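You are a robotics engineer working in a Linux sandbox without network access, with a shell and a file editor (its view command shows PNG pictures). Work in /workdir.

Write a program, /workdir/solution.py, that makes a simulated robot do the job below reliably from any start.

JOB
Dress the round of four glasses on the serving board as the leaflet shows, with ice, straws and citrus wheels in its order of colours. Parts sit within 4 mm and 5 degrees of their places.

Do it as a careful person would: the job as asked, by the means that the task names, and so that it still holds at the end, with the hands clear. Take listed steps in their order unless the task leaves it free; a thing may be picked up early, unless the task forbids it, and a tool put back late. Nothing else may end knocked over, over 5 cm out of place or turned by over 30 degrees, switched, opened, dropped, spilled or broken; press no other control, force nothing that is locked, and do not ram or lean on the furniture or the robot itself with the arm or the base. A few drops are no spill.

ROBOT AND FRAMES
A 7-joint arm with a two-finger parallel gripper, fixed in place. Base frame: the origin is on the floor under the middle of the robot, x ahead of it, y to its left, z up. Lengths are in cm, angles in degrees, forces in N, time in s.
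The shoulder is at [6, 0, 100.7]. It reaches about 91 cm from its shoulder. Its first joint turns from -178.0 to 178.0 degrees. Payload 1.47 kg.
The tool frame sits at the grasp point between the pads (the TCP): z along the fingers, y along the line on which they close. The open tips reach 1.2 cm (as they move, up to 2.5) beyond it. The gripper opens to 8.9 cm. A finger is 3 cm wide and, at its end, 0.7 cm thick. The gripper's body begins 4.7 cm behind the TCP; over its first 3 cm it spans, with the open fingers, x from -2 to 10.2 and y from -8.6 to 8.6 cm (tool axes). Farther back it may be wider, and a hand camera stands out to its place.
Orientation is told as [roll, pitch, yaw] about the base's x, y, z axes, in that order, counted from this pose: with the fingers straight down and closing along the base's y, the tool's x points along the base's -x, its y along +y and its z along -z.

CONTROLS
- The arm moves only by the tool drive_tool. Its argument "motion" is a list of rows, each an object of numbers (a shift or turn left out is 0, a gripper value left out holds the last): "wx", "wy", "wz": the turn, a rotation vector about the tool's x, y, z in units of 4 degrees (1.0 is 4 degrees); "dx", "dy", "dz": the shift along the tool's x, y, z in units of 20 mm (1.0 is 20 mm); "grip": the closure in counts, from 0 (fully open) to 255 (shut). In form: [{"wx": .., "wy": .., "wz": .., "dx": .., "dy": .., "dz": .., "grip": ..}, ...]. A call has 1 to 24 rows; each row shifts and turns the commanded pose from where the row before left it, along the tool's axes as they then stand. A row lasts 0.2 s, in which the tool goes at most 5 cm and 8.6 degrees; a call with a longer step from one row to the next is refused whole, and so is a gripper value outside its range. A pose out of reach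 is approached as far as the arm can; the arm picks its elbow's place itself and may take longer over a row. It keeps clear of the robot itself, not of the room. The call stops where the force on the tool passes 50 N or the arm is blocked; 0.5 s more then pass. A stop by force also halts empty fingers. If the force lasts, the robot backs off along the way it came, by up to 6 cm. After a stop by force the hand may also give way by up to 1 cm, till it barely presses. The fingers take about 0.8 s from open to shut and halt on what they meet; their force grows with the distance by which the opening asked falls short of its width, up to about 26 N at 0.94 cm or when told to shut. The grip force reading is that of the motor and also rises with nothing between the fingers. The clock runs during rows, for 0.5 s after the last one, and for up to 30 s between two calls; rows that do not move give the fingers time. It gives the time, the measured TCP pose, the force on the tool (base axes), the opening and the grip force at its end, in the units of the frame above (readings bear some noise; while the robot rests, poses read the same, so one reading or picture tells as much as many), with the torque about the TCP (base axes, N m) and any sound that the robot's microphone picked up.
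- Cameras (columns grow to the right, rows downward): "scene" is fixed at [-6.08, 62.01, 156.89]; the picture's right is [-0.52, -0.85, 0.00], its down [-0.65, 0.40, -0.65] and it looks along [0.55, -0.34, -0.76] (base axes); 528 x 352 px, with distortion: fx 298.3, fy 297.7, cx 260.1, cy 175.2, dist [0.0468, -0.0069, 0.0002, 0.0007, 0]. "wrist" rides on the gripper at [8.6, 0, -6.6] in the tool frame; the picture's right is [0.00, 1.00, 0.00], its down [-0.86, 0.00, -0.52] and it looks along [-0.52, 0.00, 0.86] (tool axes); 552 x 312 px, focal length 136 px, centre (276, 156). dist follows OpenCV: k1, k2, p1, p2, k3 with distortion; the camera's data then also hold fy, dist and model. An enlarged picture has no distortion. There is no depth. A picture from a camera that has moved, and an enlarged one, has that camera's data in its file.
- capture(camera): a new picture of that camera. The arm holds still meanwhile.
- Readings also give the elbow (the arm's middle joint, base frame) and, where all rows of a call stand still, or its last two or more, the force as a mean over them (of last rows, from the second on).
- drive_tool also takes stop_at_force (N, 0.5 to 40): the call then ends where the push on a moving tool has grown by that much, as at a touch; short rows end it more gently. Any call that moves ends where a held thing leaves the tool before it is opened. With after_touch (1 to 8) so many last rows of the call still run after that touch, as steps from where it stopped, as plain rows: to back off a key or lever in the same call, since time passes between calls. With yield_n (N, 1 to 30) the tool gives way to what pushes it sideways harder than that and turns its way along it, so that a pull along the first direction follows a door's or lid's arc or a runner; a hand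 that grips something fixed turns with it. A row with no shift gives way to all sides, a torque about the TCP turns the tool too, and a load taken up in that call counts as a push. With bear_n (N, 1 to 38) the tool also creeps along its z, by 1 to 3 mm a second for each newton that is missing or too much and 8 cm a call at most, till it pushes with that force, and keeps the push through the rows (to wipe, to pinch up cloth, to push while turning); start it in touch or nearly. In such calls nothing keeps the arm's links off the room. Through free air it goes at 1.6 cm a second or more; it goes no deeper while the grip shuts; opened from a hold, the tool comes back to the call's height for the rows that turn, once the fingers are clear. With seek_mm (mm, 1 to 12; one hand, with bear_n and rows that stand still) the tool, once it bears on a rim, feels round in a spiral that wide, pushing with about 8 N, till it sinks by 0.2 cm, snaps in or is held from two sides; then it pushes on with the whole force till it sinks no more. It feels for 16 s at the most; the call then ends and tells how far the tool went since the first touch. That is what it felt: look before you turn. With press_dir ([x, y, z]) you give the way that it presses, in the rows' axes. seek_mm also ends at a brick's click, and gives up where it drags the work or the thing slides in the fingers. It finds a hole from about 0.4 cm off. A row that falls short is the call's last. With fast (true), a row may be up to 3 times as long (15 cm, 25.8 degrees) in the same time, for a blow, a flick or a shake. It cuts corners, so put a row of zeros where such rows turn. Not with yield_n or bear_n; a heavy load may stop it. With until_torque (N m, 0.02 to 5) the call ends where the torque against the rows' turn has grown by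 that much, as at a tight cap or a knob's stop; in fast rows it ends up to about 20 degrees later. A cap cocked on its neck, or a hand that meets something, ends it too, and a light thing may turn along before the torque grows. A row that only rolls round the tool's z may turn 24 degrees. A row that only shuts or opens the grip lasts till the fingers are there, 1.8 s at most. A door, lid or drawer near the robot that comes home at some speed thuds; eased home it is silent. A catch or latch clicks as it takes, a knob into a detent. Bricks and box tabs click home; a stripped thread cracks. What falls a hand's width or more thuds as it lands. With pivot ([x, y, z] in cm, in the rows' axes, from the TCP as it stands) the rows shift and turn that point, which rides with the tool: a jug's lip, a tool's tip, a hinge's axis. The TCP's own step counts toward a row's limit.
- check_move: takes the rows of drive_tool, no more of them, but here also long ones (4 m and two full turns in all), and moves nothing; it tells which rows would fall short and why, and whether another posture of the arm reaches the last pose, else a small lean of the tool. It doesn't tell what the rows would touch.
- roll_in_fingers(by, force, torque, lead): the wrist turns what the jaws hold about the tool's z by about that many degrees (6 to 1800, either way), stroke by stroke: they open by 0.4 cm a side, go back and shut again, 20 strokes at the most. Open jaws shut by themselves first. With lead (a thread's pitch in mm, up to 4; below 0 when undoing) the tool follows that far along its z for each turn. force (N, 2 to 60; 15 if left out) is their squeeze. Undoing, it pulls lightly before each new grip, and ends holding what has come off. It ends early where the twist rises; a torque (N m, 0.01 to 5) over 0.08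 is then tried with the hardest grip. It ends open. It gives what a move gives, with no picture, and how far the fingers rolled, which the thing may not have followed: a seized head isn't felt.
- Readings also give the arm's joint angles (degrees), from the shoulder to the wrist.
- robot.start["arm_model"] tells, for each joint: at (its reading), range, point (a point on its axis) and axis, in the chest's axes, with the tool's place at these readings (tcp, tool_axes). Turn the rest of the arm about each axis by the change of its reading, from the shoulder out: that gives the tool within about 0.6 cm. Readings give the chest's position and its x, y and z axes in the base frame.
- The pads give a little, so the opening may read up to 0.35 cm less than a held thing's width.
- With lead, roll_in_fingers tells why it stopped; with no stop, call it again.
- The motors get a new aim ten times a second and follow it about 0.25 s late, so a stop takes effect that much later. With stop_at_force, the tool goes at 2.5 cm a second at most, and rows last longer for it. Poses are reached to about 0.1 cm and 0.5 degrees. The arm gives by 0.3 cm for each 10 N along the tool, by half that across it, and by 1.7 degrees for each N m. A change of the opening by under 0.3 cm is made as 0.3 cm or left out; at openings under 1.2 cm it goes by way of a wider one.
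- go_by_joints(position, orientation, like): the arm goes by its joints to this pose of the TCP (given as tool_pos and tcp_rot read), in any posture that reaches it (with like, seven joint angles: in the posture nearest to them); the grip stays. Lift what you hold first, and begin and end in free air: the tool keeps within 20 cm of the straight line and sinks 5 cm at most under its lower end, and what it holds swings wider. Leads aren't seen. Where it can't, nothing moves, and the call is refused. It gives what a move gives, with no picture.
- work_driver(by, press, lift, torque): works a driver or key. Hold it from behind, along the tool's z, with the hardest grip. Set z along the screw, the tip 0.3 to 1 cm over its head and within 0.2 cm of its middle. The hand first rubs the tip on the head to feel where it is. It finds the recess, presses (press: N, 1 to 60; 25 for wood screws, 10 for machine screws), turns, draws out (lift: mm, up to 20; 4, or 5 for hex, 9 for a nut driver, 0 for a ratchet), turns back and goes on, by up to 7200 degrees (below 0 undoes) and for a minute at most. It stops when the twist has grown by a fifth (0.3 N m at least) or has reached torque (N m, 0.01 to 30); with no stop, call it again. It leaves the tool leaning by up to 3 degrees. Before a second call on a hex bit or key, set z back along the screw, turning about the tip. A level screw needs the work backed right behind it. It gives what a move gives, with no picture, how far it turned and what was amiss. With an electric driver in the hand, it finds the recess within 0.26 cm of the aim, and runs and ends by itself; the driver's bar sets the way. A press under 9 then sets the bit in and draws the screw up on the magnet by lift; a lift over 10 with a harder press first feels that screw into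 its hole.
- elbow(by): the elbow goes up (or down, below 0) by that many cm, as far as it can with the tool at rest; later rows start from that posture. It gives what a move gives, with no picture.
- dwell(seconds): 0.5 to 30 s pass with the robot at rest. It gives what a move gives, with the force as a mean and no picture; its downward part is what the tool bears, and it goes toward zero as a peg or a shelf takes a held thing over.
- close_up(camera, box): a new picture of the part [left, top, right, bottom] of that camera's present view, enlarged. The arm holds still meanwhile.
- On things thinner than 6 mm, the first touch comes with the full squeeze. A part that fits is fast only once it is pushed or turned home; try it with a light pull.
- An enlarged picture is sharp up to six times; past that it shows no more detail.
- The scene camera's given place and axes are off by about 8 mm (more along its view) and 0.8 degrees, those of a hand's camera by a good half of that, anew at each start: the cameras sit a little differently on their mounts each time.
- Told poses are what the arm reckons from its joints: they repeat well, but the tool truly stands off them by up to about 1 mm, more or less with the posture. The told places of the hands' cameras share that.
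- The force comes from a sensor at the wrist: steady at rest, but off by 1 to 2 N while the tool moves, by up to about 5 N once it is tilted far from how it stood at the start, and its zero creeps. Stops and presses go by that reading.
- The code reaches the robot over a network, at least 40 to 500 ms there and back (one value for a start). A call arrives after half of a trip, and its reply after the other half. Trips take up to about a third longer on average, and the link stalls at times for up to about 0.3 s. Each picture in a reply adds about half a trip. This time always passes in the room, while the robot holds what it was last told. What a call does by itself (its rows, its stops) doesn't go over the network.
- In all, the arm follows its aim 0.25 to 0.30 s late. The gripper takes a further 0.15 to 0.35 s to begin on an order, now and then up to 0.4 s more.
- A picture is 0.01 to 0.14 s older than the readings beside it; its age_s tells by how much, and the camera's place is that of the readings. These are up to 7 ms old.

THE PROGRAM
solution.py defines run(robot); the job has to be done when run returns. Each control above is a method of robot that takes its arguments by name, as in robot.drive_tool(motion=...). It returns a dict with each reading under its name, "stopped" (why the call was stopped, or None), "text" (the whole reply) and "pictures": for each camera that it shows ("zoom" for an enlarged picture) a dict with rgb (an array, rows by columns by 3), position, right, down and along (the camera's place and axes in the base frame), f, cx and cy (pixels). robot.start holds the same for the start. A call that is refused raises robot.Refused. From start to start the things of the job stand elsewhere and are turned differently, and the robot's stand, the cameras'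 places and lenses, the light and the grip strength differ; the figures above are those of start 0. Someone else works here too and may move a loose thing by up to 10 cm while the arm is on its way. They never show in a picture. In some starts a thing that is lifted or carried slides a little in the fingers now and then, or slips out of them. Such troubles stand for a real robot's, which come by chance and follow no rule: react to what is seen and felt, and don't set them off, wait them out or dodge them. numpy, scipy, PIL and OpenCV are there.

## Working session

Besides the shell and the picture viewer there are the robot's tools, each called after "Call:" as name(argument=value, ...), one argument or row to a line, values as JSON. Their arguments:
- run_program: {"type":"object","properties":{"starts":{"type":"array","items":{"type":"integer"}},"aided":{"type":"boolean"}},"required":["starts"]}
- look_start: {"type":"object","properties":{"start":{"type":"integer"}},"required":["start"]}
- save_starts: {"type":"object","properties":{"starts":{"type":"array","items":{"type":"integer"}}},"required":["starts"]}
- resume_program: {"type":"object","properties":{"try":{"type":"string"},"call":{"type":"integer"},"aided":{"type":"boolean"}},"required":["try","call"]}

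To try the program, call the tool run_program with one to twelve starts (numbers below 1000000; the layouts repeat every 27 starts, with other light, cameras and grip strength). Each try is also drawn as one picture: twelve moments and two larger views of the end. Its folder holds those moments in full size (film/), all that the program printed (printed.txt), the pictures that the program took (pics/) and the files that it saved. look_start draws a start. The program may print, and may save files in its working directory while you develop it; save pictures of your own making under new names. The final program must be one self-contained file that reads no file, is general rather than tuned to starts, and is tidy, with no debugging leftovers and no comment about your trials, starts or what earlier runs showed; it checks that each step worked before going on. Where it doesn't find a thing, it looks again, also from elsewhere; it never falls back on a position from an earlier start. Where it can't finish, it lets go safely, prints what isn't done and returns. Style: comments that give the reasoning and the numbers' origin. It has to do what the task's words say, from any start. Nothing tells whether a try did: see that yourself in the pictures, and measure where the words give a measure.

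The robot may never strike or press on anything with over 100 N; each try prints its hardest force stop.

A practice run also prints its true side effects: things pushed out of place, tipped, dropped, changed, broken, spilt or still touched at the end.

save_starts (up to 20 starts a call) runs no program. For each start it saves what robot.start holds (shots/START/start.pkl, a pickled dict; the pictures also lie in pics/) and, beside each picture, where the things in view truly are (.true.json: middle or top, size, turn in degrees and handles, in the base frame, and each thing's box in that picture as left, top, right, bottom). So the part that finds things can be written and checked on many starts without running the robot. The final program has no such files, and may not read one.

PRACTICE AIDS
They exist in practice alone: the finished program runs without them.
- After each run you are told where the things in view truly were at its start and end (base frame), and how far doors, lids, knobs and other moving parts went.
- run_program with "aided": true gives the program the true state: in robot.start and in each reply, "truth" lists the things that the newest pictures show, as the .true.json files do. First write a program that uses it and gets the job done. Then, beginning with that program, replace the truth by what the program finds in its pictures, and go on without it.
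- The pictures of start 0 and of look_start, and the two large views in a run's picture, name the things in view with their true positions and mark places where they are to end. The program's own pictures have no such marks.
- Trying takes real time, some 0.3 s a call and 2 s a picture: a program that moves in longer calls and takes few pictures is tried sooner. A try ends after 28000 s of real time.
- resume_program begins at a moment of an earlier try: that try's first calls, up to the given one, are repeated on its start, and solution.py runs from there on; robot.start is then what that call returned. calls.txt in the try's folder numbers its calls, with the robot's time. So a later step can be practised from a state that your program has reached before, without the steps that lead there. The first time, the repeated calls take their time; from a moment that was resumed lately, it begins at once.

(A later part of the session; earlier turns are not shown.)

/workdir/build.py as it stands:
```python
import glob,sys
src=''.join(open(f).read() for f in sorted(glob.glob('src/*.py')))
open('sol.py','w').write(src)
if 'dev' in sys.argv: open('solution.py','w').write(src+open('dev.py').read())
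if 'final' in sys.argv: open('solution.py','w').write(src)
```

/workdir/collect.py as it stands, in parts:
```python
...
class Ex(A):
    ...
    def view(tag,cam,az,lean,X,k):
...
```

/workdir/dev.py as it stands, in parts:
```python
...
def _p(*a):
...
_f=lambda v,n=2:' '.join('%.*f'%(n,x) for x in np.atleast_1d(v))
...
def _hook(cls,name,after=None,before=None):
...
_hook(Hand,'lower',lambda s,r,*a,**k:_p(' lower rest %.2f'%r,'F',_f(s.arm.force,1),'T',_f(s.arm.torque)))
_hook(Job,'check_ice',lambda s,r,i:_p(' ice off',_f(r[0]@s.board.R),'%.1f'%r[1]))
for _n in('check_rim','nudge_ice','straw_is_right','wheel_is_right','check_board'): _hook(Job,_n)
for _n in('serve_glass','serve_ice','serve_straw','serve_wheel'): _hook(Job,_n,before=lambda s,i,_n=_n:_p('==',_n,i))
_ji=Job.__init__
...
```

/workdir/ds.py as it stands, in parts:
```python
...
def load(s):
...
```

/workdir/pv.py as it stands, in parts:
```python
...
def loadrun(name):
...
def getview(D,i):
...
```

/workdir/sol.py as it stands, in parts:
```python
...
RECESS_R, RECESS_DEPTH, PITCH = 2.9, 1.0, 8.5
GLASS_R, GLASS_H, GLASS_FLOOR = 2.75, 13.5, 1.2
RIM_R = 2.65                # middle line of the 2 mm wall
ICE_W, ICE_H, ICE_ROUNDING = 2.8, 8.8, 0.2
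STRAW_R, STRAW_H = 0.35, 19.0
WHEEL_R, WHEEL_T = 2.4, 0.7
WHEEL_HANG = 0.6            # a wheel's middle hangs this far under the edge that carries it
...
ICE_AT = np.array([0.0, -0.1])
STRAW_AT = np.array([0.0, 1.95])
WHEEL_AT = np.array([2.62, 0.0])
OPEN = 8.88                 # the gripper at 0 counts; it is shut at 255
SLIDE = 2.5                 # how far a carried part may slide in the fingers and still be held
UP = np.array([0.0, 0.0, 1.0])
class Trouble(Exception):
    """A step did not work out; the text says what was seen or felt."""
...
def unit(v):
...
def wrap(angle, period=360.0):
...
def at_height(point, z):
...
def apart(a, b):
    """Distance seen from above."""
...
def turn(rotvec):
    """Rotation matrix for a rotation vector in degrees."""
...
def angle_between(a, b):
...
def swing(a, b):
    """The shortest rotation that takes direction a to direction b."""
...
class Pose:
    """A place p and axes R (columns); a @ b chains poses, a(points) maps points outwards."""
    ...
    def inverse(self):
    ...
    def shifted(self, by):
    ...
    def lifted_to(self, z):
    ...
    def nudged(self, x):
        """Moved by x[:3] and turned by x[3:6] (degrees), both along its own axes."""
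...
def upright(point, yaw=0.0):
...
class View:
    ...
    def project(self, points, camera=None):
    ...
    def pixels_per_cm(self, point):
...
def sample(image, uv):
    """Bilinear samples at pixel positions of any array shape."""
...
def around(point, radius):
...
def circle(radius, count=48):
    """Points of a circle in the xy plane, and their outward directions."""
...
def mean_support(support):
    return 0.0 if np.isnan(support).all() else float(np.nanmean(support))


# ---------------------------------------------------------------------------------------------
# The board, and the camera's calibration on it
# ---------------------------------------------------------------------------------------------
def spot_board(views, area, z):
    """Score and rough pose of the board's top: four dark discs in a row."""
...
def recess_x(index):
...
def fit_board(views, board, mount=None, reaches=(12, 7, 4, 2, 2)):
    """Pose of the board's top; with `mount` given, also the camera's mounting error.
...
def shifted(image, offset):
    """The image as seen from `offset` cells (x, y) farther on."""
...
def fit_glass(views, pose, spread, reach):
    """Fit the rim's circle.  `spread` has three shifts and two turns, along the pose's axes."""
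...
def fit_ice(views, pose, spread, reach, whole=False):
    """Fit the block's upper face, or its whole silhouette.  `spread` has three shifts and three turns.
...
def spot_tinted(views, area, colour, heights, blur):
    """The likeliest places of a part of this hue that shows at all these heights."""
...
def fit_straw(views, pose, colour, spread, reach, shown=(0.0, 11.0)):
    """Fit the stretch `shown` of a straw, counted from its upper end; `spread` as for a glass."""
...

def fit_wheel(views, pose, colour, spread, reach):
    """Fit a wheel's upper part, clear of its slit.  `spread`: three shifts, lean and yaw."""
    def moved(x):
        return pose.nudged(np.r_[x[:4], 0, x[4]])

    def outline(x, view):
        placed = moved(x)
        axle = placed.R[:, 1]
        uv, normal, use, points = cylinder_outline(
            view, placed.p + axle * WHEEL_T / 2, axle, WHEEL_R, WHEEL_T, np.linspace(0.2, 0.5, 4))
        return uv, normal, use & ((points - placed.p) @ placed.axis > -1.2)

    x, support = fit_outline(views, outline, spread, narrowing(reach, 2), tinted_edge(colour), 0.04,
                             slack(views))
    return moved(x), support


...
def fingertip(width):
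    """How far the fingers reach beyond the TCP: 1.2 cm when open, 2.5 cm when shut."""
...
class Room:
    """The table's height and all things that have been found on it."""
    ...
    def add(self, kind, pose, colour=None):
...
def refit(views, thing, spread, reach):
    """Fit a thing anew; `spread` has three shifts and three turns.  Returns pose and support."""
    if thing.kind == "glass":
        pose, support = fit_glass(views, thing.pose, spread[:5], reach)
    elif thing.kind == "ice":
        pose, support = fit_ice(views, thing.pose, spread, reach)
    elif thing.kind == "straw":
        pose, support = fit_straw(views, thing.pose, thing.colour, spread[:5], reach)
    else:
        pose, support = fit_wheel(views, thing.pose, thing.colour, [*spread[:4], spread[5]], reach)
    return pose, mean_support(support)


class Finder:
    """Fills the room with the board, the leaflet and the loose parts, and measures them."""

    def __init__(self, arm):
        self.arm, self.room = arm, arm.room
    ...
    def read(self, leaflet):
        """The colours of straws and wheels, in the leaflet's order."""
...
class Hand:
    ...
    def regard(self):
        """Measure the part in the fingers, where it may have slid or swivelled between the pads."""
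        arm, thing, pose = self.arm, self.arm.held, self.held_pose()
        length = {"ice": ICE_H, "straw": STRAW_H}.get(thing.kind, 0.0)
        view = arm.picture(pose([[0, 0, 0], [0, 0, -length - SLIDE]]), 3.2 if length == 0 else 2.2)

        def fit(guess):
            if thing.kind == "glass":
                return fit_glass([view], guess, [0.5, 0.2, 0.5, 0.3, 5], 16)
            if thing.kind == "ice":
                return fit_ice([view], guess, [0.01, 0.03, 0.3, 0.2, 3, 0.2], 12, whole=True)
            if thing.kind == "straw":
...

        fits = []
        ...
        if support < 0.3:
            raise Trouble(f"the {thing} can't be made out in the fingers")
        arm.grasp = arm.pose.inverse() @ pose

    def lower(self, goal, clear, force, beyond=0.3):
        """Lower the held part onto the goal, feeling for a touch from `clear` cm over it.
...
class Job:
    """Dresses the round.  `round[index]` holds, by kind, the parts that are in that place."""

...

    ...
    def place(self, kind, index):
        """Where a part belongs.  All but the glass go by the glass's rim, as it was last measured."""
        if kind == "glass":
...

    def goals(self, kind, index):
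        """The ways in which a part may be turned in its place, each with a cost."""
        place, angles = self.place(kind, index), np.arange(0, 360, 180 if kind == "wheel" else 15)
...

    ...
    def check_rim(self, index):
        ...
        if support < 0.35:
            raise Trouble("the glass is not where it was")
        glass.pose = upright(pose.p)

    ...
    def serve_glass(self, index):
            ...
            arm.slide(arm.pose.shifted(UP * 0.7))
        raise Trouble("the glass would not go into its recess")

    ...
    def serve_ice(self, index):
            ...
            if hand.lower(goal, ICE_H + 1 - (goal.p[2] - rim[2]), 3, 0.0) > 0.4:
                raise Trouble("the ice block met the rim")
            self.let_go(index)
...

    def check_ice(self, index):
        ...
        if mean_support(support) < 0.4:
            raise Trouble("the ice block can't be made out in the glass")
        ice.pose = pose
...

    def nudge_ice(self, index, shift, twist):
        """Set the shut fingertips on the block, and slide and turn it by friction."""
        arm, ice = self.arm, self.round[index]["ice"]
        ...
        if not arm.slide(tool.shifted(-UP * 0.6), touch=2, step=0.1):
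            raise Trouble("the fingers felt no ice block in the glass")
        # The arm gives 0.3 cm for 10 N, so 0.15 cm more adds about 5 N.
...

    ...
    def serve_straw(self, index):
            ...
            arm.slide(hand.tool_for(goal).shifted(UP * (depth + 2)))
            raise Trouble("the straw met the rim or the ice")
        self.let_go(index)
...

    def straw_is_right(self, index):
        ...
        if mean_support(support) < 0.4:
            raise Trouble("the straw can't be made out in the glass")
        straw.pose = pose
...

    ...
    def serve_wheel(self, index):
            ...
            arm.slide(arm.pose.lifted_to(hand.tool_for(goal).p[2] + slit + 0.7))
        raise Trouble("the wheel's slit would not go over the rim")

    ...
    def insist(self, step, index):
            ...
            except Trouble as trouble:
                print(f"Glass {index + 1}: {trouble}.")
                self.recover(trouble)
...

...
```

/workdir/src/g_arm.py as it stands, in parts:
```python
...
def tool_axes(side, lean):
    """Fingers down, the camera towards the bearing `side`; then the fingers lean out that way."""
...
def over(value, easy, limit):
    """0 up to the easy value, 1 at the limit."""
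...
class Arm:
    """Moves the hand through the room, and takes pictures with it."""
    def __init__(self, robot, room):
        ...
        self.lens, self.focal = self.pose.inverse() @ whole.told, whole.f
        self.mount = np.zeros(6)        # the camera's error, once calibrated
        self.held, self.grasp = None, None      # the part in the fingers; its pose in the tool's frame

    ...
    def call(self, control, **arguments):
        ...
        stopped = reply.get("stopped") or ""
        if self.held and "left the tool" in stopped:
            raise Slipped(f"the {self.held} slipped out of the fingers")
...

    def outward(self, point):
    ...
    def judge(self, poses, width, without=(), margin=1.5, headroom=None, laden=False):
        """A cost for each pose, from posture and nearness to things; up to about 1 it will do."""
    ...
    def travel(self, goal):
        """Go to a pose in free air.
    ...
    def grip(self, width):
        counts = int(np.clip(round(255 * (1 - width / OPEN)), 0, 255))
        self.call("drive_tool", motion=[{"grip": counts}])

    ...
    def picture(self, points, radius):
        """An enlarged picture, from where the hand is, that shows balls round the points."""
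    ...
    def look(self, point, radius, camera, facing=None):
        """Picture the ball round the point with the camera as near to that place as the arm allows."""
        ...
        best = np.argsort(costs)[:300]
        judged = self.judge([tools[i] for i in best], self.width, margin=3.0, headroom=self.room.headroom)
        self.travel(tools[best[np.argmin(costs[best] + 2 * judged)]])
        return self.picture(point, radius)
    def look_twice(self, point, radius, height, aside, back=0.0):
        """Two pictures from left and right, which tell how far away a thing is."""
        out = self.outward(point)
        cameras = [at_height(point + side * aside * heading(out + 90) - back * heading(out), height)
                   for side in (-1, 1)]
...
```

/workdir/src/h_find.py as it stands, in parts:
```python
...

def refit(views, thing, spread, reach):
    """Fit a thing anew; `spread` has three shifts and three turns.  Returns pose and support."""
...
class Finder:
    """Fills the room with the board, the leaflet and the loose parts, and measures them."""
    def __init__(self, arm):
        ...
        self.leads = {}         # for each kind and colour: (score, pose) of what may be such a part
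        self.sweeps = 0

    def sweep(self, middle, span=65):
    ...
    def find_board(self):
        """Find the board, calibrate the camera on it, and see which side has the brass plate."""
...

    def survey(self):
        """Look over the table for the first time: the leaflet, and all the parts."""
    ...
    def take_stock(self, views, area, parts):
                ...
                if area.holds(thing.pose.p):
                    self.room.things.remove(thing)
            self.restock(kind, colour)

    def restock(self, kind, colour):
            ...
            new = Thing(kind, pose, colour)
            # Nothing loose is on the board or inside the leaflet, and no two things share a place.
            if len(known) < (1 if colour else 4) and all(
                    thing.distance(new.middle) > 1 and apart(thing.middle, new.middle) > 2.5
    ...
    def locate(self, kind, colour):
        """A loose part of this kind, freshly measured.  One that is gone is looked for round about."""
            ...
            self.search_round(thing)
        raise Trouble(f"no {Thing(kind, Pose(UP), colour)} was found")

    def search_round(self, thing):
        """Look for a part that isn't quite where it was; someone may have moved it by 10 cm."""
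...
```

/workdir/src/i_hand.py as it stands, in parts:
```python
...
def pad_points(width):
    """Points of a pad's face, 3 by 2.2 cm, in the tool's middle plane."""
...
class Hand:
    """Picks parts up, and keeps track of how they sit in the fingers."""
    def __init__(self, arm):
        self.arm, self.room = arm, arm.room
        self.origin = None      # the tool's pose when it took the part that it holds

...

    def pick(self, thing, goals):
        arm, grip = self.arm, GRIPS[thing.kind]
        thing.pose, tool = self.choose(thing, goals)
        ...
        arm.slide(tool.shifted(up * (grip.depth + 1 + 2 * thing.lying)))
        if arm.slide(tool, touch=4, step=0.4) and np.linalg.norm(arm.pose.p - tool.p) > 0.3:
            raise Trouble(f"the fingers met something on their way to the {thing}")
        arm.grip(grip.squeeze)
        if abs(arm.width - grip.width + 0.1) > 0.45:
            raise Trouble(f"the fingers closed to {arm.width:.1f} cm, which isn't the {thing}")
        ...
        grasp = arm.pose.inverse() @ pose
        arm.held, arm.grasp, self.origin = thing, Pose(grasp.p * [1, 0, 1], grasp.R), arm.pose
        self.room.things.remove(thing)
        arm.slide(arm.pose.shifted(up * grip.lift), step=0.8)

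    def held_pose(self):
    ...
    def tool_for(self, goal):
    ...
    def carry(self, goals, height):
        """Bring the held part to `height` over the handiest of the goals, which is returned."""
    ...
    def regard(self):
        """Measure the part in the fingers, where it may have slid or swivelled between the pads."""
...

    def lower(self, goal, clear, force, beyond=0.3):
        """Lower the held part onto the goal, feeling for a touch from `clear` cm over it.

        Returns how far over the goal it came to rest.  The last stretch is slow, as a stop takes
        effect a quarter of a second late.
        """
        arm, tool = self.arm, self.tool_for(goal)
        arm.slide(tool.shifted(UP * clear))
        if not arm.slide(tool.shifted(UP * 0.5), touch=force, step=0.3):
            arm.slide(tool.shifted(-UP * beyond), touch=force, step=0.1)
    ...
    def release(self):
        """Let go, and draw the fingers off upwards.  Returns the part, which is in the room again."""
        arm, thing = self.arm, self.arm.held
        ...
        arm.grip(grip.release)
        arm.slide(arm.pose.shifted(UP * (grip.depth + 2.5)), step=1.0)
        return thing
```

```bash
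cd /workdir && cp -r src src_v18 && python - <<'EOF'
import re
def sub(f,a,b,c=1):
    s=open(f).read(); assert a in s,(f,a); open(f,'w').write(s.replace(a,b,c))
sub('src/e_garnish.py','''def fit_wheel(views''','''def straw_slide(view, pose):
    """How far a held straw has slid.  Its upper end is in deep shade, but keeps its strong colour."""
    aside = unit(np.cross(pose.p - view.camera.p, pose.axis))
    far_edge = pose.p + STRAW_R * np.cross(pose.axis, aside)
    slides, offsets = np.arange(-1, SLIDE, 0.05), np.linspace(-0.2, 0.2, 9)
    points = far_edge - slides[:, None, None] * pose.axis + offsets[:, None] * aside
    # The straws have a chroma of 0.8 or more in the shade; the wood has up to 0.5.
    chroma = np.linalg.norm(np.diff(sample(view.colours, view.project(points))), axis=-1).max(1)
    slide = slides[np.argmax(cv2.blur(chroma, (1, 5)) > 0.6)]
    return slide if 0.3 < abs(slide) and slide > slides[0] else 0.0


def fit_wheel(views''')
s=open('src/i_hand.py').read()
a=s.index('        def fit(guess):'); b=s.index('        arm.grasp = arm.pose.inverse() @ pose\n\n    def lower')
s=s[:a]+'''        if thing.kind == "glass":
            pose, support = best_fit(fit_glass([view], pose.shifted(-UP * slid), [0.5, 0.2, 0.5, 0.3, 5], 16)
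                                     for slid in np.arange(0, SLIDE + 0.1, 0.5))
        elif thing.kind == "ice":
            pose, support = fit_ice([view], pose, [0.01, 0.03, 0.3, 0.2, 3, 0.2], 12, whole=True)
        elif thing.kind == "straw":
            pose = pose.shifted(-pose.axis * straw_slide(view, pose))
            pose, support = fit_straw([view], pose, thing.colour, [0.05, 0.05, 0.01, 1, 3], 30, (3.0, STRAW_H))
        else:
            # The wheel is seen edge on, with only its front edge clear; that can tell a slide, no more.
            found, support = fit_wheel([view], pose, thing.colour, [0.01, 0.1, 1, 0.3, 0.3], 25)
            pose = found if pose.p[2] - found.p[2] > 0.4 else pose
        if mean_support(support) < 0.3:
            raise Trouble(f"the {thing} can't be made out in the fingers")
'''+s[b:]
open('src/i_hand.py','w').write(s)
sub('src/b_see.py','''    return 0.0 if np.isnan(support).all() else float(np.nanmean(support))
''','''    return 0.0 if np.isnan(support).all() else float(np.nanmean(support))


def best_fit(fits):
    """Of several pairs (pose, support), the one with the most support."""
    return max(fits, key=lambda fit: mean_support(fit[1]))
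''')
EOF
python build.py && cat > t4.py <<'EOF'
from pv import *
import sol
rng=np.random.default_rng(0)
for run in ('018_start1','018_start2'):
    D=loadrun(run); seen=set()
    for c in D['cases']:
        if c['ctx']=='regard' and c['kind'] in('straw','wheel') and c['views'][0] not in seen:
            i=c['views'][0]; seen.add(i); v=getview(D,i); p=Pose(*c['pose']); col=c['a'][0]
            out=[]
            for sl,sw in((0,0),(0.6,0),(1.2,3),(1.2,-3),(2,4),(0,-5)):
                if c['kind']=='straw':
                    if sl>1.3: continue
                    q=p.nudged([0,0,-1.3,0,sw,0]).nudged([0,0,1.3+sl,0,0,0])
                    s=straw_slide(v,q); q=q.shifted(-q.axis*s)
                    f,su=fit_straw([v], q, col, [0.05, 0.05, 0.01, 1, 3], 30, (3.0, STRAW_H))
                    e=p.inverse()(f([0,0,-19]))+[0,0,19]
                else:
                    if sl>1.3: continue
                    q=p.shifted(UP*sl); s=0
                    f,su=fit_wheel([v], q, col, [0.01, 0.1, 1, 0.3, 0.3], 25)
                    e=p.inverse()(f.p)
                out.append('%.1f:%5.2f %5.2f %5.2f s%.1f'%(sl,*e,su[0]))
            print(i,c['kind'][0],col[:3],' | '.join(out))
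EOF
python t4.py
```

```text
89 s gre 0.0:-0.12  0.11 -0.75 s1.0 | 0.6:-0.12  0.11 -0.75 s1.0 | 1.2:-0.11  0.11 -0.70 s1.0 | 1.2:-0.11  0.11 -0.75 s1.0 | 0.0:-0.12  0.11 -0.80 s1.0
96 s ora 0.0:-0.03 -0.00 -0.00 s1.0 | 0.6:-0.00 -0.00  0.10 s1.0 | 1.2: 0.00 -0.00  0.15 s1.0 | 1.2:-0.02 -0.00 -0.00 s1.0 | 0.0:-0.02 -0.00 -0.01 s1.0
103 s blu 0.0:-0.02 -0.02  0.00 s1.0 | 0.6:-0.02 -0.02  0.00 s1.0 | 1.2:-0.01 -0.03  0.10 s1.0 | 1.2:-0.03 -0.02 -0.05 s1.0 | 0.0:-0.02 -0.02 -0.00 s1.0
110 s yel 0.0:-0.02  0.01 -0.00 s1.0 | 0.6:-0.03  0.01 -0.05 s1.0 | 1.2:-0.02  0.01 -0.00 s1.0 | 1.2:-0.04  0.01 -0.10 s1.0 | 0.0:-0.01  0.01 -0.00 s1.0
117 w gre 0.0:-0.00  0.01 -0.02 s0.9 | 0.6:-0.01  0.02 -0.03 s0.9 | 1.2:-0.01  0.02 -0.03 s0.9 | 1.2:-0.01  0.02 -0.03 s0.9 | 0.0:-0.00  0.01 -0.02 s0.9
122 w ora 0.0:-0.00 -0.07 -0.23 s0.6 | 0.6: 0.00 -0.07 -0.21 s0.6 | 1.2: 0.01 -0.07 -0.19 s0.6 | 1.2: 0.01 -0.07 -0.19 s0.6 | 0.0:-0.00 -0.07 -0.23 s0.6
127 w yel 0.0:-0.00 -0.01  0.03 s0.9 | 0.6:-0.00 -0.01  0.03 s0.9 | 1.2: 0.00 -0.01  0.04 s0.9 | 1.2: 0.00 -0.01  0.04 s0.9 | 0.0:-0.00 -0.01  0.03 s0.9
83 s gre 0.0: 0.04  0.12  0.00 s1.0 | 0.6: 0.06  0.12  0.10 s1.0 | 1.2: 0.08  0.12  0.20 s1.0 | 1.2: 0.05  0.13  0.05 s1.0 | 0.0: 0.05  0.13 -0.00 s1.0
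90 s ora 0.0: 0.00  0.01 -0.00 s1.0 | 0.6: 0.04  0.01  0.15 s1.0 | 1.2: 0.05  0.00  0.25 s1.0 | 1.2: 0.02  0.01  0.05 s1.0 | 0.0: 0.01  0.01 -0.00 s1.0
92 s ora 0.0: 0.00  0.01 -0.00 s1.0 | 0.6: 0.04  0.00  0.15 s1.0 | 1.2: 0.04  0.00  0.20 s1.0 | 1.2: 0.02  0.01  0.05 s1.0 | 0.0: 0.01  0.01 -0.00 s1.0
94 s ora 0.0:-0.06 -0.02  0.00 s1.0 | 0.6:-0.02 -0.03  0.20 s1.0 | 1.2: 0.00 -0.03  0.30 s1.0 | 1.2:-0.03 -0.02  0.10 s1.0 | 0.0:-0.08 -0.02 -0.01 s1.0
101 s blu 0.0:-0.02  0.07  0.00 s1.0 | 0.6:-0.05  0.07 -0.10 s1.0 | 1.2:-0.04  0.07 -0.05 s1.0 | 1.2:-0.05  0.08 -0.15 s1.0 | 0.0:-0.02  0.08 -0.00 s1.0
103 s blu 0.0:-0.06 -0.04  0.00 s1.0 | 0.6:-0.06 -0.04  0.00 s1.0 | 1.2:-0.05 -0.04  0.10 s1.0 | 1.2:-0.07 -0.04 -0.05 s1.0 | 0.0:-0.06 -0.04 -0.01 s1.0
105 s blu 0.0:-0.01  0.01 -0.00 s1.0 | 0.6:-0.02  0.02 -0.05 s1.0 | 1.2:-0.00  0.01  0.05 s1.0 | 1.2:-0.03  0.02 -0.10 s1.0 | 0.0:-0.00  0.02 -0.00 s1.0
112 s yel 0.0:-0.00  0.01  0.00 s1.0 | 0.6:-0.00  0.01  0.00 s1.0 | 1.2: 0.00  0.01  0.05 s1.0 | 1.2:-0.02  0.02 -0.10 s1.0 | 0.0: 0.00  0.01 -0.00 s1.0
119 w gre 0.0: 0.00  0.01  0.02 s0.6 | 0.6: 0.00  0.01  0.02 s0.6 | 1.2: 0.00  0.01  0.02 s0.6 | 1.2: 0.00  0.01  0.02 s0.6 | 0.0: 0.00  0.01  0.02 s0.6
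124 w ora 0.0: 0.00  0.03 -0.11 s0.7 | 0.6: 0.00  0.03 -0.10 s0.7 | 1.2: 0.00  0.03 -0.10 s0.7 | 1.2: 0.00  0.03 -0.10 s0.7 | 0.0: 0.00  0.03 -0.11 s0.7
129 w yel 0.0: 0.00  0.03 -0.07 s1.0 | 0.6: 0.00  0.03 -0.07 s1.0 | 1.2: 0.00  0.03 -0.07 s1.0 | 1.2: 0.00  0.03 -0.07 s1.0 | 0.0: 0.00  0.03 -0.07 s1.0
```

```bash
cd /workdir && cat > src/j_job.py <<'EOF'


# ---------------------------------------------------------------------------------------------
# The job
# ---------------------------------------------------------------------------------------------
STEPS = ("glass", "ice", "straw", "wheel")
GLASS_DEPTH = GLASS_H - GLASS_FLOOR
SLIT = WHEEL_R + WHEEL_HANG
# What is accepted: the job's 4 mm and 5 degrees, less what the measurement may be out by.
NEAR_ENOUGH, STRAIGHT_ENOUGH = 0.28, 3.5


class Missing(Trouble):
    """A part is not to be seen in the place where it was put."""


class Job:
    """Dresses the round.  `round[index]` holds, by kind, the parts that are in that place."""

    def __init__(self, robot):
        self.room = Room()
        self.arm = Arm(robot, self.room)
        self.finder, self.hand = Finder(self.arm), Hand(self.arm)
        self.round = [{} for _ in range(4)]
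        self.colours = {"glass": [None] * 4, "ice": [None] * 4}

    @property
    def board(self):
        return self.finder.board.pose

    def place(self, kind, index):
        """Where a part belongs.  All but the glass go by the glass's rim, as it was last measured."""
        seat = upright(self.board([recess_x(index), 0, GLASS_H - RECESS_DEPTH]), self.board.yaw)
        if kind == "glass":
            return seat
        at = {"ice": [*ICE_AT, ICE_H - GLASS_DEPTH], "straw": [*STRAW_AT, STRAW_H - GLASS_DEPTH],
              "wheel": [*WHEEL_AT, -WHEEL_HANG]}[kind]
        return upright(at_height(self.round[index]["glass"].pose.p, seat.p[2]), seat.yaw) @ Pose(at)

    def goals(self, kind, index):
        """The ways in which a part may be turned in its place, each with a cost."""
        place, angles = self.place(kind, index), np.arange(0, 360, 180 if kind == "wheel" else 15)
        costs = np.zeros(len(angles))
        if kind == "ice":
            # The fingers don't fit into the glass beside the block, so it is let go over the rim.
            place = place.lifted_to(self.place("glass", index).p[2] + 2.5)
            costs = (angles % 90 != 0) * 0.8 + np.abs(wrap(angles, 90)) / 100
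        if kind == "straw":
            # Fingers that close along the board hold the straw upright where it has no support.
            costs = 0.6 * np.abs(np.cos(np.radians(angles)))
        return [(cost, place.nudged([0, 0, 0, 0, 0, angle])) for cost, angle in zip(costs, angles)]

    def bring(self, kind, index, height):
        """Bring a part to that height over its place, and measure it there.  Returns its yaw."""
        if not self.arm.held:
            self.hand.pick(self.finder.locate(kind, self.colours[kind][index]), self.goals(kind, index))
        yaw = self.hand.carry(self.goals(kind, index), height).yaw
        self.hand.regard()
        return yaw

    def enter(self, thing, index):
        thing.served, self.round[index][thing.kind] = True, thing

    def let_go(self, index):
        self.enter(self.arm.held, index)
        self.hand.release()

    def take_back(self, kind, index):
        """Lift a part out of its place, to put it there anew."""
        lift = {"glass": RECESS_DEPTH, "straw": GLASS_DEPTH, "wheel": SLIT}[kind] + 1.5
        self.hand.pick(self.round[index][kind], self.goals(kind, index), lift)
        self.round[index].pop(kind).served = False

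    def find_rim(self, index, views=None):
        """Measure where a glass's rim is.

        Without views, this is done from where the hand hovers, so that the camera's error cancels.
        """
        glass = self.round[index]["glass"]
        views = views or [self.arm.picture(glass.pose.p, 4)]
        spread = [0.5, 0.5, 0.2 if len(views) > 1 else 0.02, 0.02, 0.02, 0]
        pose, support = refit(views, glass, spread, 0.6 * views[0].pixels_per_cm(glass.pose.p))
        if support < 0.35:
            self.finder.follow_board()
            raise Trouble("the glass is not where it was")
        glass.pose = upright(pose.p)

    # ----- glasses -----
    def put_glass(self, index):
        arm, hand, hover = self.arm, self.hand, RECESS_DEPTH + SLIDE + 2
        yaw = self.bring("glass", index, hover)
        if not self.finder.board_stands(arm.picture(self.board([recess_x(index), 0, 0]), 11)):
            self.finder.follow_board()
            yaw = self.bring("glass", index, hover)
        seat = upright(self.place("glass", index).p, yaw)
        # The recess leaves about 2 mm all round.  A foot that lands on its edge tries again nearby.
        for offset in 0 * UP, *circle(0.2, 4)[0], *circle(0.35, 8)[0]:
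            if hand.lower(seat.shifted(offset), RECESS_DEPTH + 0.8, 0.6, 4) < RECESS_DEPTH / 2:
                return self.let_go(index)
            arm.slide(arm.pose.shifted(UP * 0.7))
        raise Trouble("the glass would not go into its recess")

    def glass_is_right(self, index):
        glass, place = self.round[index]["glass"], self.place("glass", index)
        views = self.arm.look_twice(place.p, 5, place.p[2] + 18, 6, 2)
        pose, support = refit(views, glass, [1, 1, 1, 8, 8, 0], 20)
        if support < 0.45:
            raise Missing("the glass is not in its recess")
        # A foot on the recess's edge tilts the glass by 10 degrees, which takes the rim 2 cm aside.
        seated = np.linalg.norm(pose.p - place.p) < 0.55
        glass.pose = upright(pose.p) if seated else pose
        return seated

    # ----- ice -----
    def put_ice(self, index):
        hand, hover = self.hand, ICE_H + 1.5
        yaw = self.bring("ice", index, hover - 2.5 + 2)
        self.find_rim(index)
        rim = self.place("glass", index).p[2]
        goal = upright(at_height(self.place("ice", index).p, rim), yaw)
        # The lowest corner of the pads stops 3 mm short of the rim.
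        lowest = hand.tool_for(goal)(pad_points(self.arm.width))[:, 2].min()
        goal = goal.shifted(UP * (rim + 0.3 - lowest))
        if hand.lower(goal, rim + hover - goal.p[2], 0.0) > 0.4:
            self.arm.slide(hand.tool_for(goal.lifted_to(rim + hover)))
            raise Trouble("the ice block met the rim")
        self.let_go(index)
        self.round[index]["ice"].pose = goal.lifted_to(self.place("ice", index).p[2])

    def ice_is_right(self, index):
        ice, rim = self.round[index]["ice"], self.place("glass", index).p
        views = self.arm.look_twice(rim - 1.5 * UP, 4, rim[2] + 17, 4)
        self.find_rim(index, views)
        place = self.place("ice", index)
        pose, support = best_fit(
            fit_ice(views, upright(place.p, ice.pose.yaw + angle), [0.4, 0.4, 0.1, 0.1, 0.1, 15], 10)
            for angle in (0, -15, 15, -30, 30, 45))
        if mean_support(support) < 0.4:
            raise Missing("the ice block can't be made out in the glass")
        ice.pose = pose
        # The straw needs the gap behind the block, so the block has to be nearer than the rest.
        return apart(pose.p, place.p) < 0.17 and abs(wrap(place.yaw - pose.yaw, 90)) < 2.2

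    def nudge_ice(self, index):
        """Set the shut fingertips on the block, and slide and turn it by friction."""
        arm, ice, place = self.arm, self.round[index]["ice"], self.place("ice", index)
        top, twist = at_height(ice.pose.p, place.p[2]), wrap(place.yaw - ice.pose.yaw, 90)
        shift = place.p - top
        tools = [Pose(top + UP * fingertip(0), tool_axes(arm.outward(top) + side - twist / 2, 0))
                 for side in range(-90, 91, 15)]
        costs = arm.judge(tools, 0, [ice]) + 0.05 * np.linspace(-1, 1, len(tools)) ** 2
        tool = tools[int(np.argmin(costs))]
        arm.grip(0)
        arm.travel(tool.shifted(UP * 6))
        if arm.slide(tool.shifted(UP * 0.6), touch=3.5, step=0.5):
            raise Trouble("the fingers met something over the ice block")
        if not arm.slide(tool.shifted(-UP * 0.6), touch=2, step=0.1):
            raise Missing("the fingers felt no ice block in the glass")
        # The arm gives 0.3 cm for 10 N, so 0.15 cm more adds about 5 N.
        arm.slide(arm.pose.shifted(-UP * 0.15))
        arm.slide(Pose(arm.pose.p + shift, turn(UP * twist) @ arm.pose.R), step=0.05, turning=1.5)
        arm.slide(arm.pose.shifted(UP * 6), step=1.0)
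        ice.pose = upright(place.p, ice.pose.yaw + twist)

    # ----- straws -----
    def put_straw(self, index):
        """Stand the straw on the glass's floor.  It stays up only if it leans by less than 2 degrees."""
        hand = self.hand
        yaw = self.bring("straw", index, GLASS_DEPTH + SLIDE + 1)
        self.find_rim(index)
        goal = upright(self.place("straw", index).p - 0.05 * self.board.R[:, 1], yaw)
        if hand.lower(goal, GLASS_DEPTH + 1, 1.2) > 1.5:
            self.arm.slide(hand.tool_for(goal).shifted(UP * (GLASS_DEPTH + 2)))
            raise Trouble("the straw met the rim or the ice")
        self.let_go(index)

    def look_at_garnish(self, index):
        rim = self.place("glass", index).p
        views = self.arm.look_twice(rim + 2 * UP, 7, rim[2] + 23, 6, 6)
        self.find_rim(index, views)
        return views

    def straw_is_right(self, index, views=None):
        views = views or self.look_at_garnish(index)
        straw, rim = self.round[index]["straw"], self.round[index]["glass"].pose.p
        place = self.place("straw", index)
        # A straw that has fallen over leans on the inside of the rim.
        guesses = [place]
        for top in spot_tinted(views, around(rim, 7), straw.colour, place.p[2] - np.array([0.8, 1.6]), 0.25):
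            rest = rim + unit((top - rim) * [1, 1, 0]) * (RIM_R - 0.1 - STRAW_R)
            guesses.append(Pose(top + 1.4 * unit(top - rest), swing(UP, top - rest)))
        pose, support = best_fit(fit_straw(views, guess, straw.colour, [0.7, 0.7, 0.3, 3, 3], 12)
                                 for guess in guesses)
        if mean_support(support) < 0.45:
            raise Missing("the straw can't be made out in the glass")
        straw.pose = pose
        return pose.tilt < STRAIGHT_ENOUGH and apart(straw.middle, place.p) < NEAR_ENOUGH

    # ----- wheels -----
    def put_wheel(self, index):
        """Let the wheel go just short of its seat; a push on the rim would rock the straw over."""
        arm, hand = self.arm, self.hand
        yaw = self.bring("wheel", index, 9)
        self.find_rim(index)
        goal = upright(self.place("wheel", index).p + 0.2 * UP, yaw)
        # The slit is 4 mm wide, and 9 mm at its mouth.
        for offset in 0, 0.25, -0.25, 0.5, -0.5:
            if hand.lower(goal.shifted(offset * self.board.R[:, 0]), SLIT + 1, 0.0) < 1.0:
                return self.let_go(index)
            arm.slide(arm.pose.lifted_to(hand.tool_for(goal).p[2] + SLIT + 1))
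        raise Trouble("the wheel's slit would not go over the rim")

    def wheel_is_right(self, index, views=None):
        views = views or self.look_at_garnish(index)
        wheel, place = self.round[index]["wheel"], self.place("wheel", index)
        pose, support = best_fit(
            fit_wheel(views, place.nudged([0, 0, 0, 0, 0, angle]), wheel.colour, [0.4, 0.6, 0.4, 3, 10], 12)
            for angle in (0, -12, 12))
        if mean_support(support) < 0.4:
            raise Missing("the wheel can't be made out on the rim")
        wheel.pose = pose
        return (np.linalg.norm(pose.p - place.p) < NEAR_ENOUGH
                and angle_between(pose.R[:, 1], place.R[:, 1]) < STRAIGHT_ENOUGH)

    # ----- the whole -----
    def serve(self, kind, index):
        """Put a part in its place, see that it sits right, and mend it if not.  Tells if that worked."""
        put, is_right = {"glass": (self.put_glass, self.glass_is_right),
                         "ice": (self.put_ice, self.ice_is_right),
                         "straw": (self.put_straw, self.straw_is_right),
                         "wheel": (self.put_wheel, self.wheel_is_right)}[kind]
        missed = 0
        for attempt in range(10):
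            self.arm.attempt = attempt
            try:
                if kind not in self.round[index]:
                    put(index)
                if is_right(index):
                    return True
                self.nudge_ice(index) if kind == "ice" else self.take_back(kind, index)
            except Trouble as trouble:
                print(f"Glass {index + 1}: {trouble}.")
                missed += isinstance(trouble, Missing)
                if missed == 2:
                    # It has been looked for from two sides, so it counts as loose again.
                    self.round[index].pop(kind).served, missed = False, 0
                self.recover(trouble, index)
                if isinstance(trouble, Hopeless):
                    break
        self.hand.put_back()
        return False

    def recover(self, trouble, index):
        """Get the hand clear after a trouble.  A part that has slipped is expected under the hand."""
        arm = self.arm
        if isinstance(trouble, Slipped):
            thing = self.hand.lose()
            if apart(thing.middle, self.place(thing.kind, index).p) < 2:
                thing.pose = upright(self.place(thing.kind, index).p, thing.pose.yaw)
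                self.enter(thing, index)
        try:
            if not arm.held and arm.width < OPEN - 1:
                arm.grip(arm.width + 0.8)
            arm.slide(arm.pose.shifted(UP * 6), touch=10)
        except Trouble as further:
            print(f"While backing off: {further}.")

    def wanted(self):
        """All the parts of the round, in the order of the leaflet's steps."""
        return [(kind, index) for kind in STEPS for index in range(4)
                if kind != "wheel" or self.colours[kind][index]]

    def review(self):
        """Look the garnish over once more, for hanging a wheel may rock a straw.  Returns what is off."""
        off = []
        for index, parts in enumerate(self.round):
            checks = [(kind, check) for kind, check in (("straw", self.straw_is_right),
                                                        ("wheel", self.wheel_is_right)) if kind in parts]
            try:
                views = checks and self.look_at_garnish(index)
                off += [(kind, index) for kind, check in checks if not check(index, views)]
            except Trouble:
                off += [(kind, index) for kind, _ in checks]
        return off

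    def run(self):
        self.finder.find_board()
        self.colours["straw"], self.colours["wheel"] = self.finder.read(self.finder.survey())
        undone = set()
        for kind, index in self.wanted():
            if ("glass", index) in undone or not self.serve(kind, index):
                undone.add((kind, index))
        for attempt in range(4):
            off = [part for part in self.review() if part not in undone]
            if not off:
                break
            undone.update(part for part in off if attempt == 3 or not self.serve(*part))
        for kind, index in self.wanted():
            if (kind, index) in undone:
                print(f"Not done: the {kind} of place {index + 1}.")
        if not undone:
            print("The round is dressed.")
        self.arm.look(self.board.p + 10 * UP, 12, self.board.p + 45 * UP)


def run(robot):
    try:
        Job(robot).run()
    except Trouble as trouble:
        print(f"The round is not dressed: {trouble}.")
EOF
python - <<'EOF'
def sub(f,a,b,c=1):
    s=open(f).read(); assert a in s,(f,a); open(f,'w').write(s.replace(a,b,c))
f='src/i_hand.py'
sub(f,"        self.origin = None      # the tool's pose when it took the part that it holds","        self.origin = None      # where the held part was taken from, and how it was lifted out")
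sub(f,"    def pick(self, thing, goals):\n","    def pick(self, thing, goals, lift=None):\n")
sub(f,'''        if arm.slide(tool, touch=4, step=0.4) and np.linalg.norm(arm.pose.p - tool.p) > 0.3:
''','''        if arm.slide(tool, touch=4, step=0.4) and np.linalg.norm(arm.pose.p - tool.p) > 0.3:
            for side in -1, 1:
                self.room.add("bump", arm.pose @ Pose([0, side * (arm.width / 2 + 0.35), fingertip(arm.width)]))
''')
sub(f,'''        arm.held, arm.grasp, self.origin = thing, Pose(grasp.p * [1, 0, 1], grasp.R), arm.pose
        self.room.things.remove(thing)
        arm.slide(arm.pose.shifted(up * grip.lift), step=0.8)
''','''        arm.held, arm.grasp = thing, Pose(grasp.p * [1, 0, 1], grasp.R)
        self.origin = self.held_pose(), up * (lift or grip.lift)
        self.room.things.remove(thing)
        arm.slide(arm.pose.shifted(self.origin[1]), step=0.8)
''')
sub(f,'''    def lower(self, goal, clear, force, beyond=0.3):
        """Lower the held part onto the goal, feeling for a touch from `clear` cm over it.

        Returns how far over the goal it came to rest.  The last stretch is slow, as a stop takes
        effect a quarter of a second late.
        """''','''    def lower(self, goal, clear, beyond, force=2.0):
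        """Lower the held part, feeling for a touch from `clear` cm over the goal to `beyond` under it.

        Returns how far over the goal it came to rest.  The last stretch is slow, as a stop takes
        effect a quarter of a second late; before that, the force reads up to 2 N wrong.
        """''')
sub(f,"if not arm.slide(tool.shifted(UP * 0.5), touch=force, step=0.3):","if not arm.slide(tool.shifted(UP * 0.5), touch=max(force, 3.5), step=0.3):")
sub(f,'''        """Let go, and draw the fingers off upwards.  Returns the part, which is in the room again."""''','''        """Let go, and draw the fingers off upwards."""''')
sub(f,'''        arm.slide(arm.pose.shifted(UP * (grip.depth + 2.5)), step=1.0)
        return thing
''','''        arm.slide(arm.pose.shifted(UP * (grip.depth + 2.5)), step=1.0)

    def lose(self):
        """Note that the held part has slipped out: back into its seat, or else straight down."""
        thing, (origin, lift) = self.arm.held, self.origin
        thing.pose = self.held_pose()
        fall = thing.middle - origin(thing.centre)
        if np.linalg.norm(np.cross(fall, unit(lift))) < 1:
            thing.pose = origin
        else:
            thing.pose = thing.pose.shifted(-UP * fall[2])
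        self.arm.held = None
        self.room.things.append(thing)
        return thing

    def put_back(self):
        """If a part is still held, set it down where it was taken from."""
        if not self.arm.held:
            return
        origin, lift = self.origin
        try:
            self.arm.travel(self.tool_for(origin).shifted(lift + UP * SLIDE))
            self.arm.slide(self.tool_for(origin).shifted(lift), touch=3.5, step=0.3)
            self.arm.slide(self.tool_for(origin), touch=3.5, step=0.3)
            self.release()
        except Slipped:
            self.lose()
''')
f='src/g_arm.py'
sub(f,'''        self.held, self.grasp = None, None ''','''        self.attempt = 0                # each further attempt at a step looks from other places
        self.held, self.grasp = None, None ''')
sub(f,'''        if self.held and "left the tool" in stopped:''','''        # Empty fingers close to the width asked; on a part, they stay over 1 mm short of that.
        if self.held and ("left the tool" in stopped or self.width < self.asked + 0.07):''')
sub(f,'''        counts = int(np.clip(round(255 * (1 - width / OPEN)), 0, 255))
''','''        counts, self.asked = int(np.clip(round(255 * (1 - width / OPEN)), 0, 255)), width
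''')
sub(f,'''        self.mount = np.zeros(6)  ''','''        self.asked = OPEN               # the opening last asked of the fingers
        self.mount = np.zeros(6)  ''')
sub(f,"self.width, margin=3.0, headroom=self.room.headroom)","self.width, margin=3.0,\n                            headroom=self.room.headroom, laden=True)")
sub(f,'''        out = self.outward(point)
        cameras =''','''        out = self.outward(point) + 40 * np.sin(2.4 * self.attempt)
        cameras =''')
f='src/h_find.py'
sub(f,'''def refit(''','''class Hopeless(Trouble):
    """A part has been looked for all over the table, in vain."""


def refit(''')
sub(f,'''raise Trouble(f"no {Thing''','''raise Hopeless(f"no {Thing''')
sub(f,'''        self.sweeps = 0
''','''        self.mistakes = []      # what was taken for a part, but wasn't there on a closer look
        self.sweeps = 0
''')
sub(f,'''            self.room.things.remove(thing)
            self.search_round(thing)''','''            self.room.things.remove(thing)
            self.mistakes.append(thing)
            self.search_round(thing)''')
sub(f,'''            # Nothing loose is on the board or inside the leaflet, and no two things share a place.
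''','''            if sum(old.kind == kind and apart(old.middle, new.middle) < 1.5 for old in self.mistakes) > 1:
                continue
            # Nothing loose is on the board or inside the leaflet, and no two things share a place.
''')
sub(f,'''    def survey(self):''','''    def board_stands(self, view):
        """Whether this picture shows the board where it is known to be."""
        pose, _, support = fit_board([view], self.board.pose, reaches=(8, 4, 2, 2))
        return mean_support(support) > 0.28 and apart(pose.p, self.board.pose.p) < 0.4

    def follow_board(self):
        """Measure the board anew, in case someone has moved it, and with it all that it carries."""
        old = self.board.pose
        views = self.arm.look_twice(old.p, 24, self.room.table + 48, 10)
        spotted = spot_board(views, around(old.p, 32), old.p[2])[1]
        spotted = upright(spotted.p, old.yaw + wrap(spotted.yaw - old.yaw, 180))
        pose, support = best_fit(fit_board(views, guess)[::2] for guess in (old, spotted))
        if mean_support(support) > 0.25 and apart(pose.p, old.p) > 0.25:
            for thing in self.room.things:
                if thing.served or thing is self.board:
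                    thing.pose = pose @ old.inverse() @ thing.pose

    def survey(self):''')
f='src/j_job.py'
sub(f,'''        hand, hover = self.hand, ICE_H + 1.5
        yaw = self.bring("ice", index, hover - 2.5 + 2)''','''        hand, hover = self.hand, ICE_H + 1
        yaw = self.bring("ice", index, hover)''')
f='dev.py'
sub(f,'''_hook(Job,'check_ice',lambda s,r,i:_p(' ice off',_f(r[0]@s.board.R),'%.1f'%r[1]))
for _n in('check_rim','nudge_ice','straw_is_right','wheel_is_right','check_board'): _hook(Job,_n)
for _n in('serve_glass','serve_ice','serve_straw','serve_wheel'): _hook(Job,_n,before=lambda s,i,_n=_n:_p('==',_n,i))''','''def _right(k):
    def f(s,r,i,*a):
        t=s.round[i][k]; pl=s.place(k,i); _p(' RIGHT' if r else ' WRONG',k,i,_f(pl.inverse()(t.pose.p)),'yaw %.1f tilt %.1f'%(wrap(t.pose.yaw-pl.yaw,90),t.pose.tilt))
    return f
for _n in STEPS: _hook(Job,_n+'_is_right',_right(_n))
for _n in('find_rim','nudge_ice','take_back','review'): _hook(Job,_n)
for _n in('board_stands','follow_board','search_round','locate'): _hook(Finder,_n,before=(lambda s,*a,_n=_n:_p(' !',_n)) if _n[0] in 'fs' else None)
_hook(Job,'serve',before=lambda s,k,i:_p('==',k,i))''')
EOF
python build.py dev && python -c "import solution"; grep -h "grip_width" -o runs/018_start2/log.txt | head -1; python - <<'EOF'
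import pickle,numpy as np
for r in ('018_start1','018_start2'):
    D=pickle.load(open(f'/workdir/runs/{r}/data.pkl','rb'))
    ask=None; out=[]
    for e in D['log']:
        m=e['args'].get('motion')
        if m and 'grip' in m[0]: 
            if out: print(ask,'%.2f-%.2f'%(min(o[0] for o in out),max(o[0] for o in out)),'F %.1f-%.1f'%(min(o[1] for o in out),max(o[1] for o in out))) if ask>=241 else 0
            ask=m[0]['grip']; out=[]
        if ask is not None and 'grip_width' in e: out.append((e['grip_width'],e['grasp_force']))
EOF
```

```text
255 5.41-5.41 F 27.4-28.5
255 5.47-5.47 F 27.5-28.2
255 5.47-5.47 F 27.6-28.0
255 5.41-5.41 F 27.3-28.2
255 2.80-2.80 F 27.7-28.3
255 0.00-0.00 F 21.6-23.2
255 2.80-2.80 F 27.4-28.3
255 0.00-0.00 F 21.9-23.5
255 0.00-0.00 F 22.0-23.0
255 2.80-2.80 F 27.3-28.2
255 0.00-0.00 F 22.2-23.0
255 0.00-0.00 F 21.9-23.0
255 2.80-2.80 F 27.5-28.3
255 0.00-0.00 F 21.6-22.4
255 0.00-0.00 F 21.8-22.8
241 0.67-0.67 F 5.4-6.3
241 0.67-0.67 F 5.0-5.9
241 0.67-0.67 F 4.6-5.2
241 0.67-0.67 F 4.9-5.8
241 0.67-0.67 F 5.3-6.3
241 0.56-0.56 F 22.9-23.7
241 0.67-0.67 F 6.6-7.4
255 5.48-5.48 F 27.3-28.1
255 5.44-5.44 F 27.7-28.3
255 5.36-5.36 F 27.1-28.6
255 5.48-5.48 F 27.4-27.8
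255 2.80-2.80 F 27.2-28.0
255 0.00-0.00 F 19.9-22.4
255 2.80-2.80 F 27.0-28.2
255 0.00-0.00 F 21.7-23.3
255 2.80-2.80 F 27.5-28.4
255 2.80-2.80 F 27.3-28.4
255 0.00-0.00 F 20.3-22.6
255 0.00-0.00 F 20.5-22.3
255 0.00-0.00 F 19.9-22.1
241 0.64-0.68 F 5.3-6.4
241 0.68-0.68 F 4.8-5.9
241 0.68-0.68 F 5.0-6.6
241 0.68-0.68 F 4.9-5.4
241 0.68-0.68 F 5.2-6.3
241 0.68-0.68 F 3.5-4.8
241 0.68-0.68 F 3.7-4.3
```

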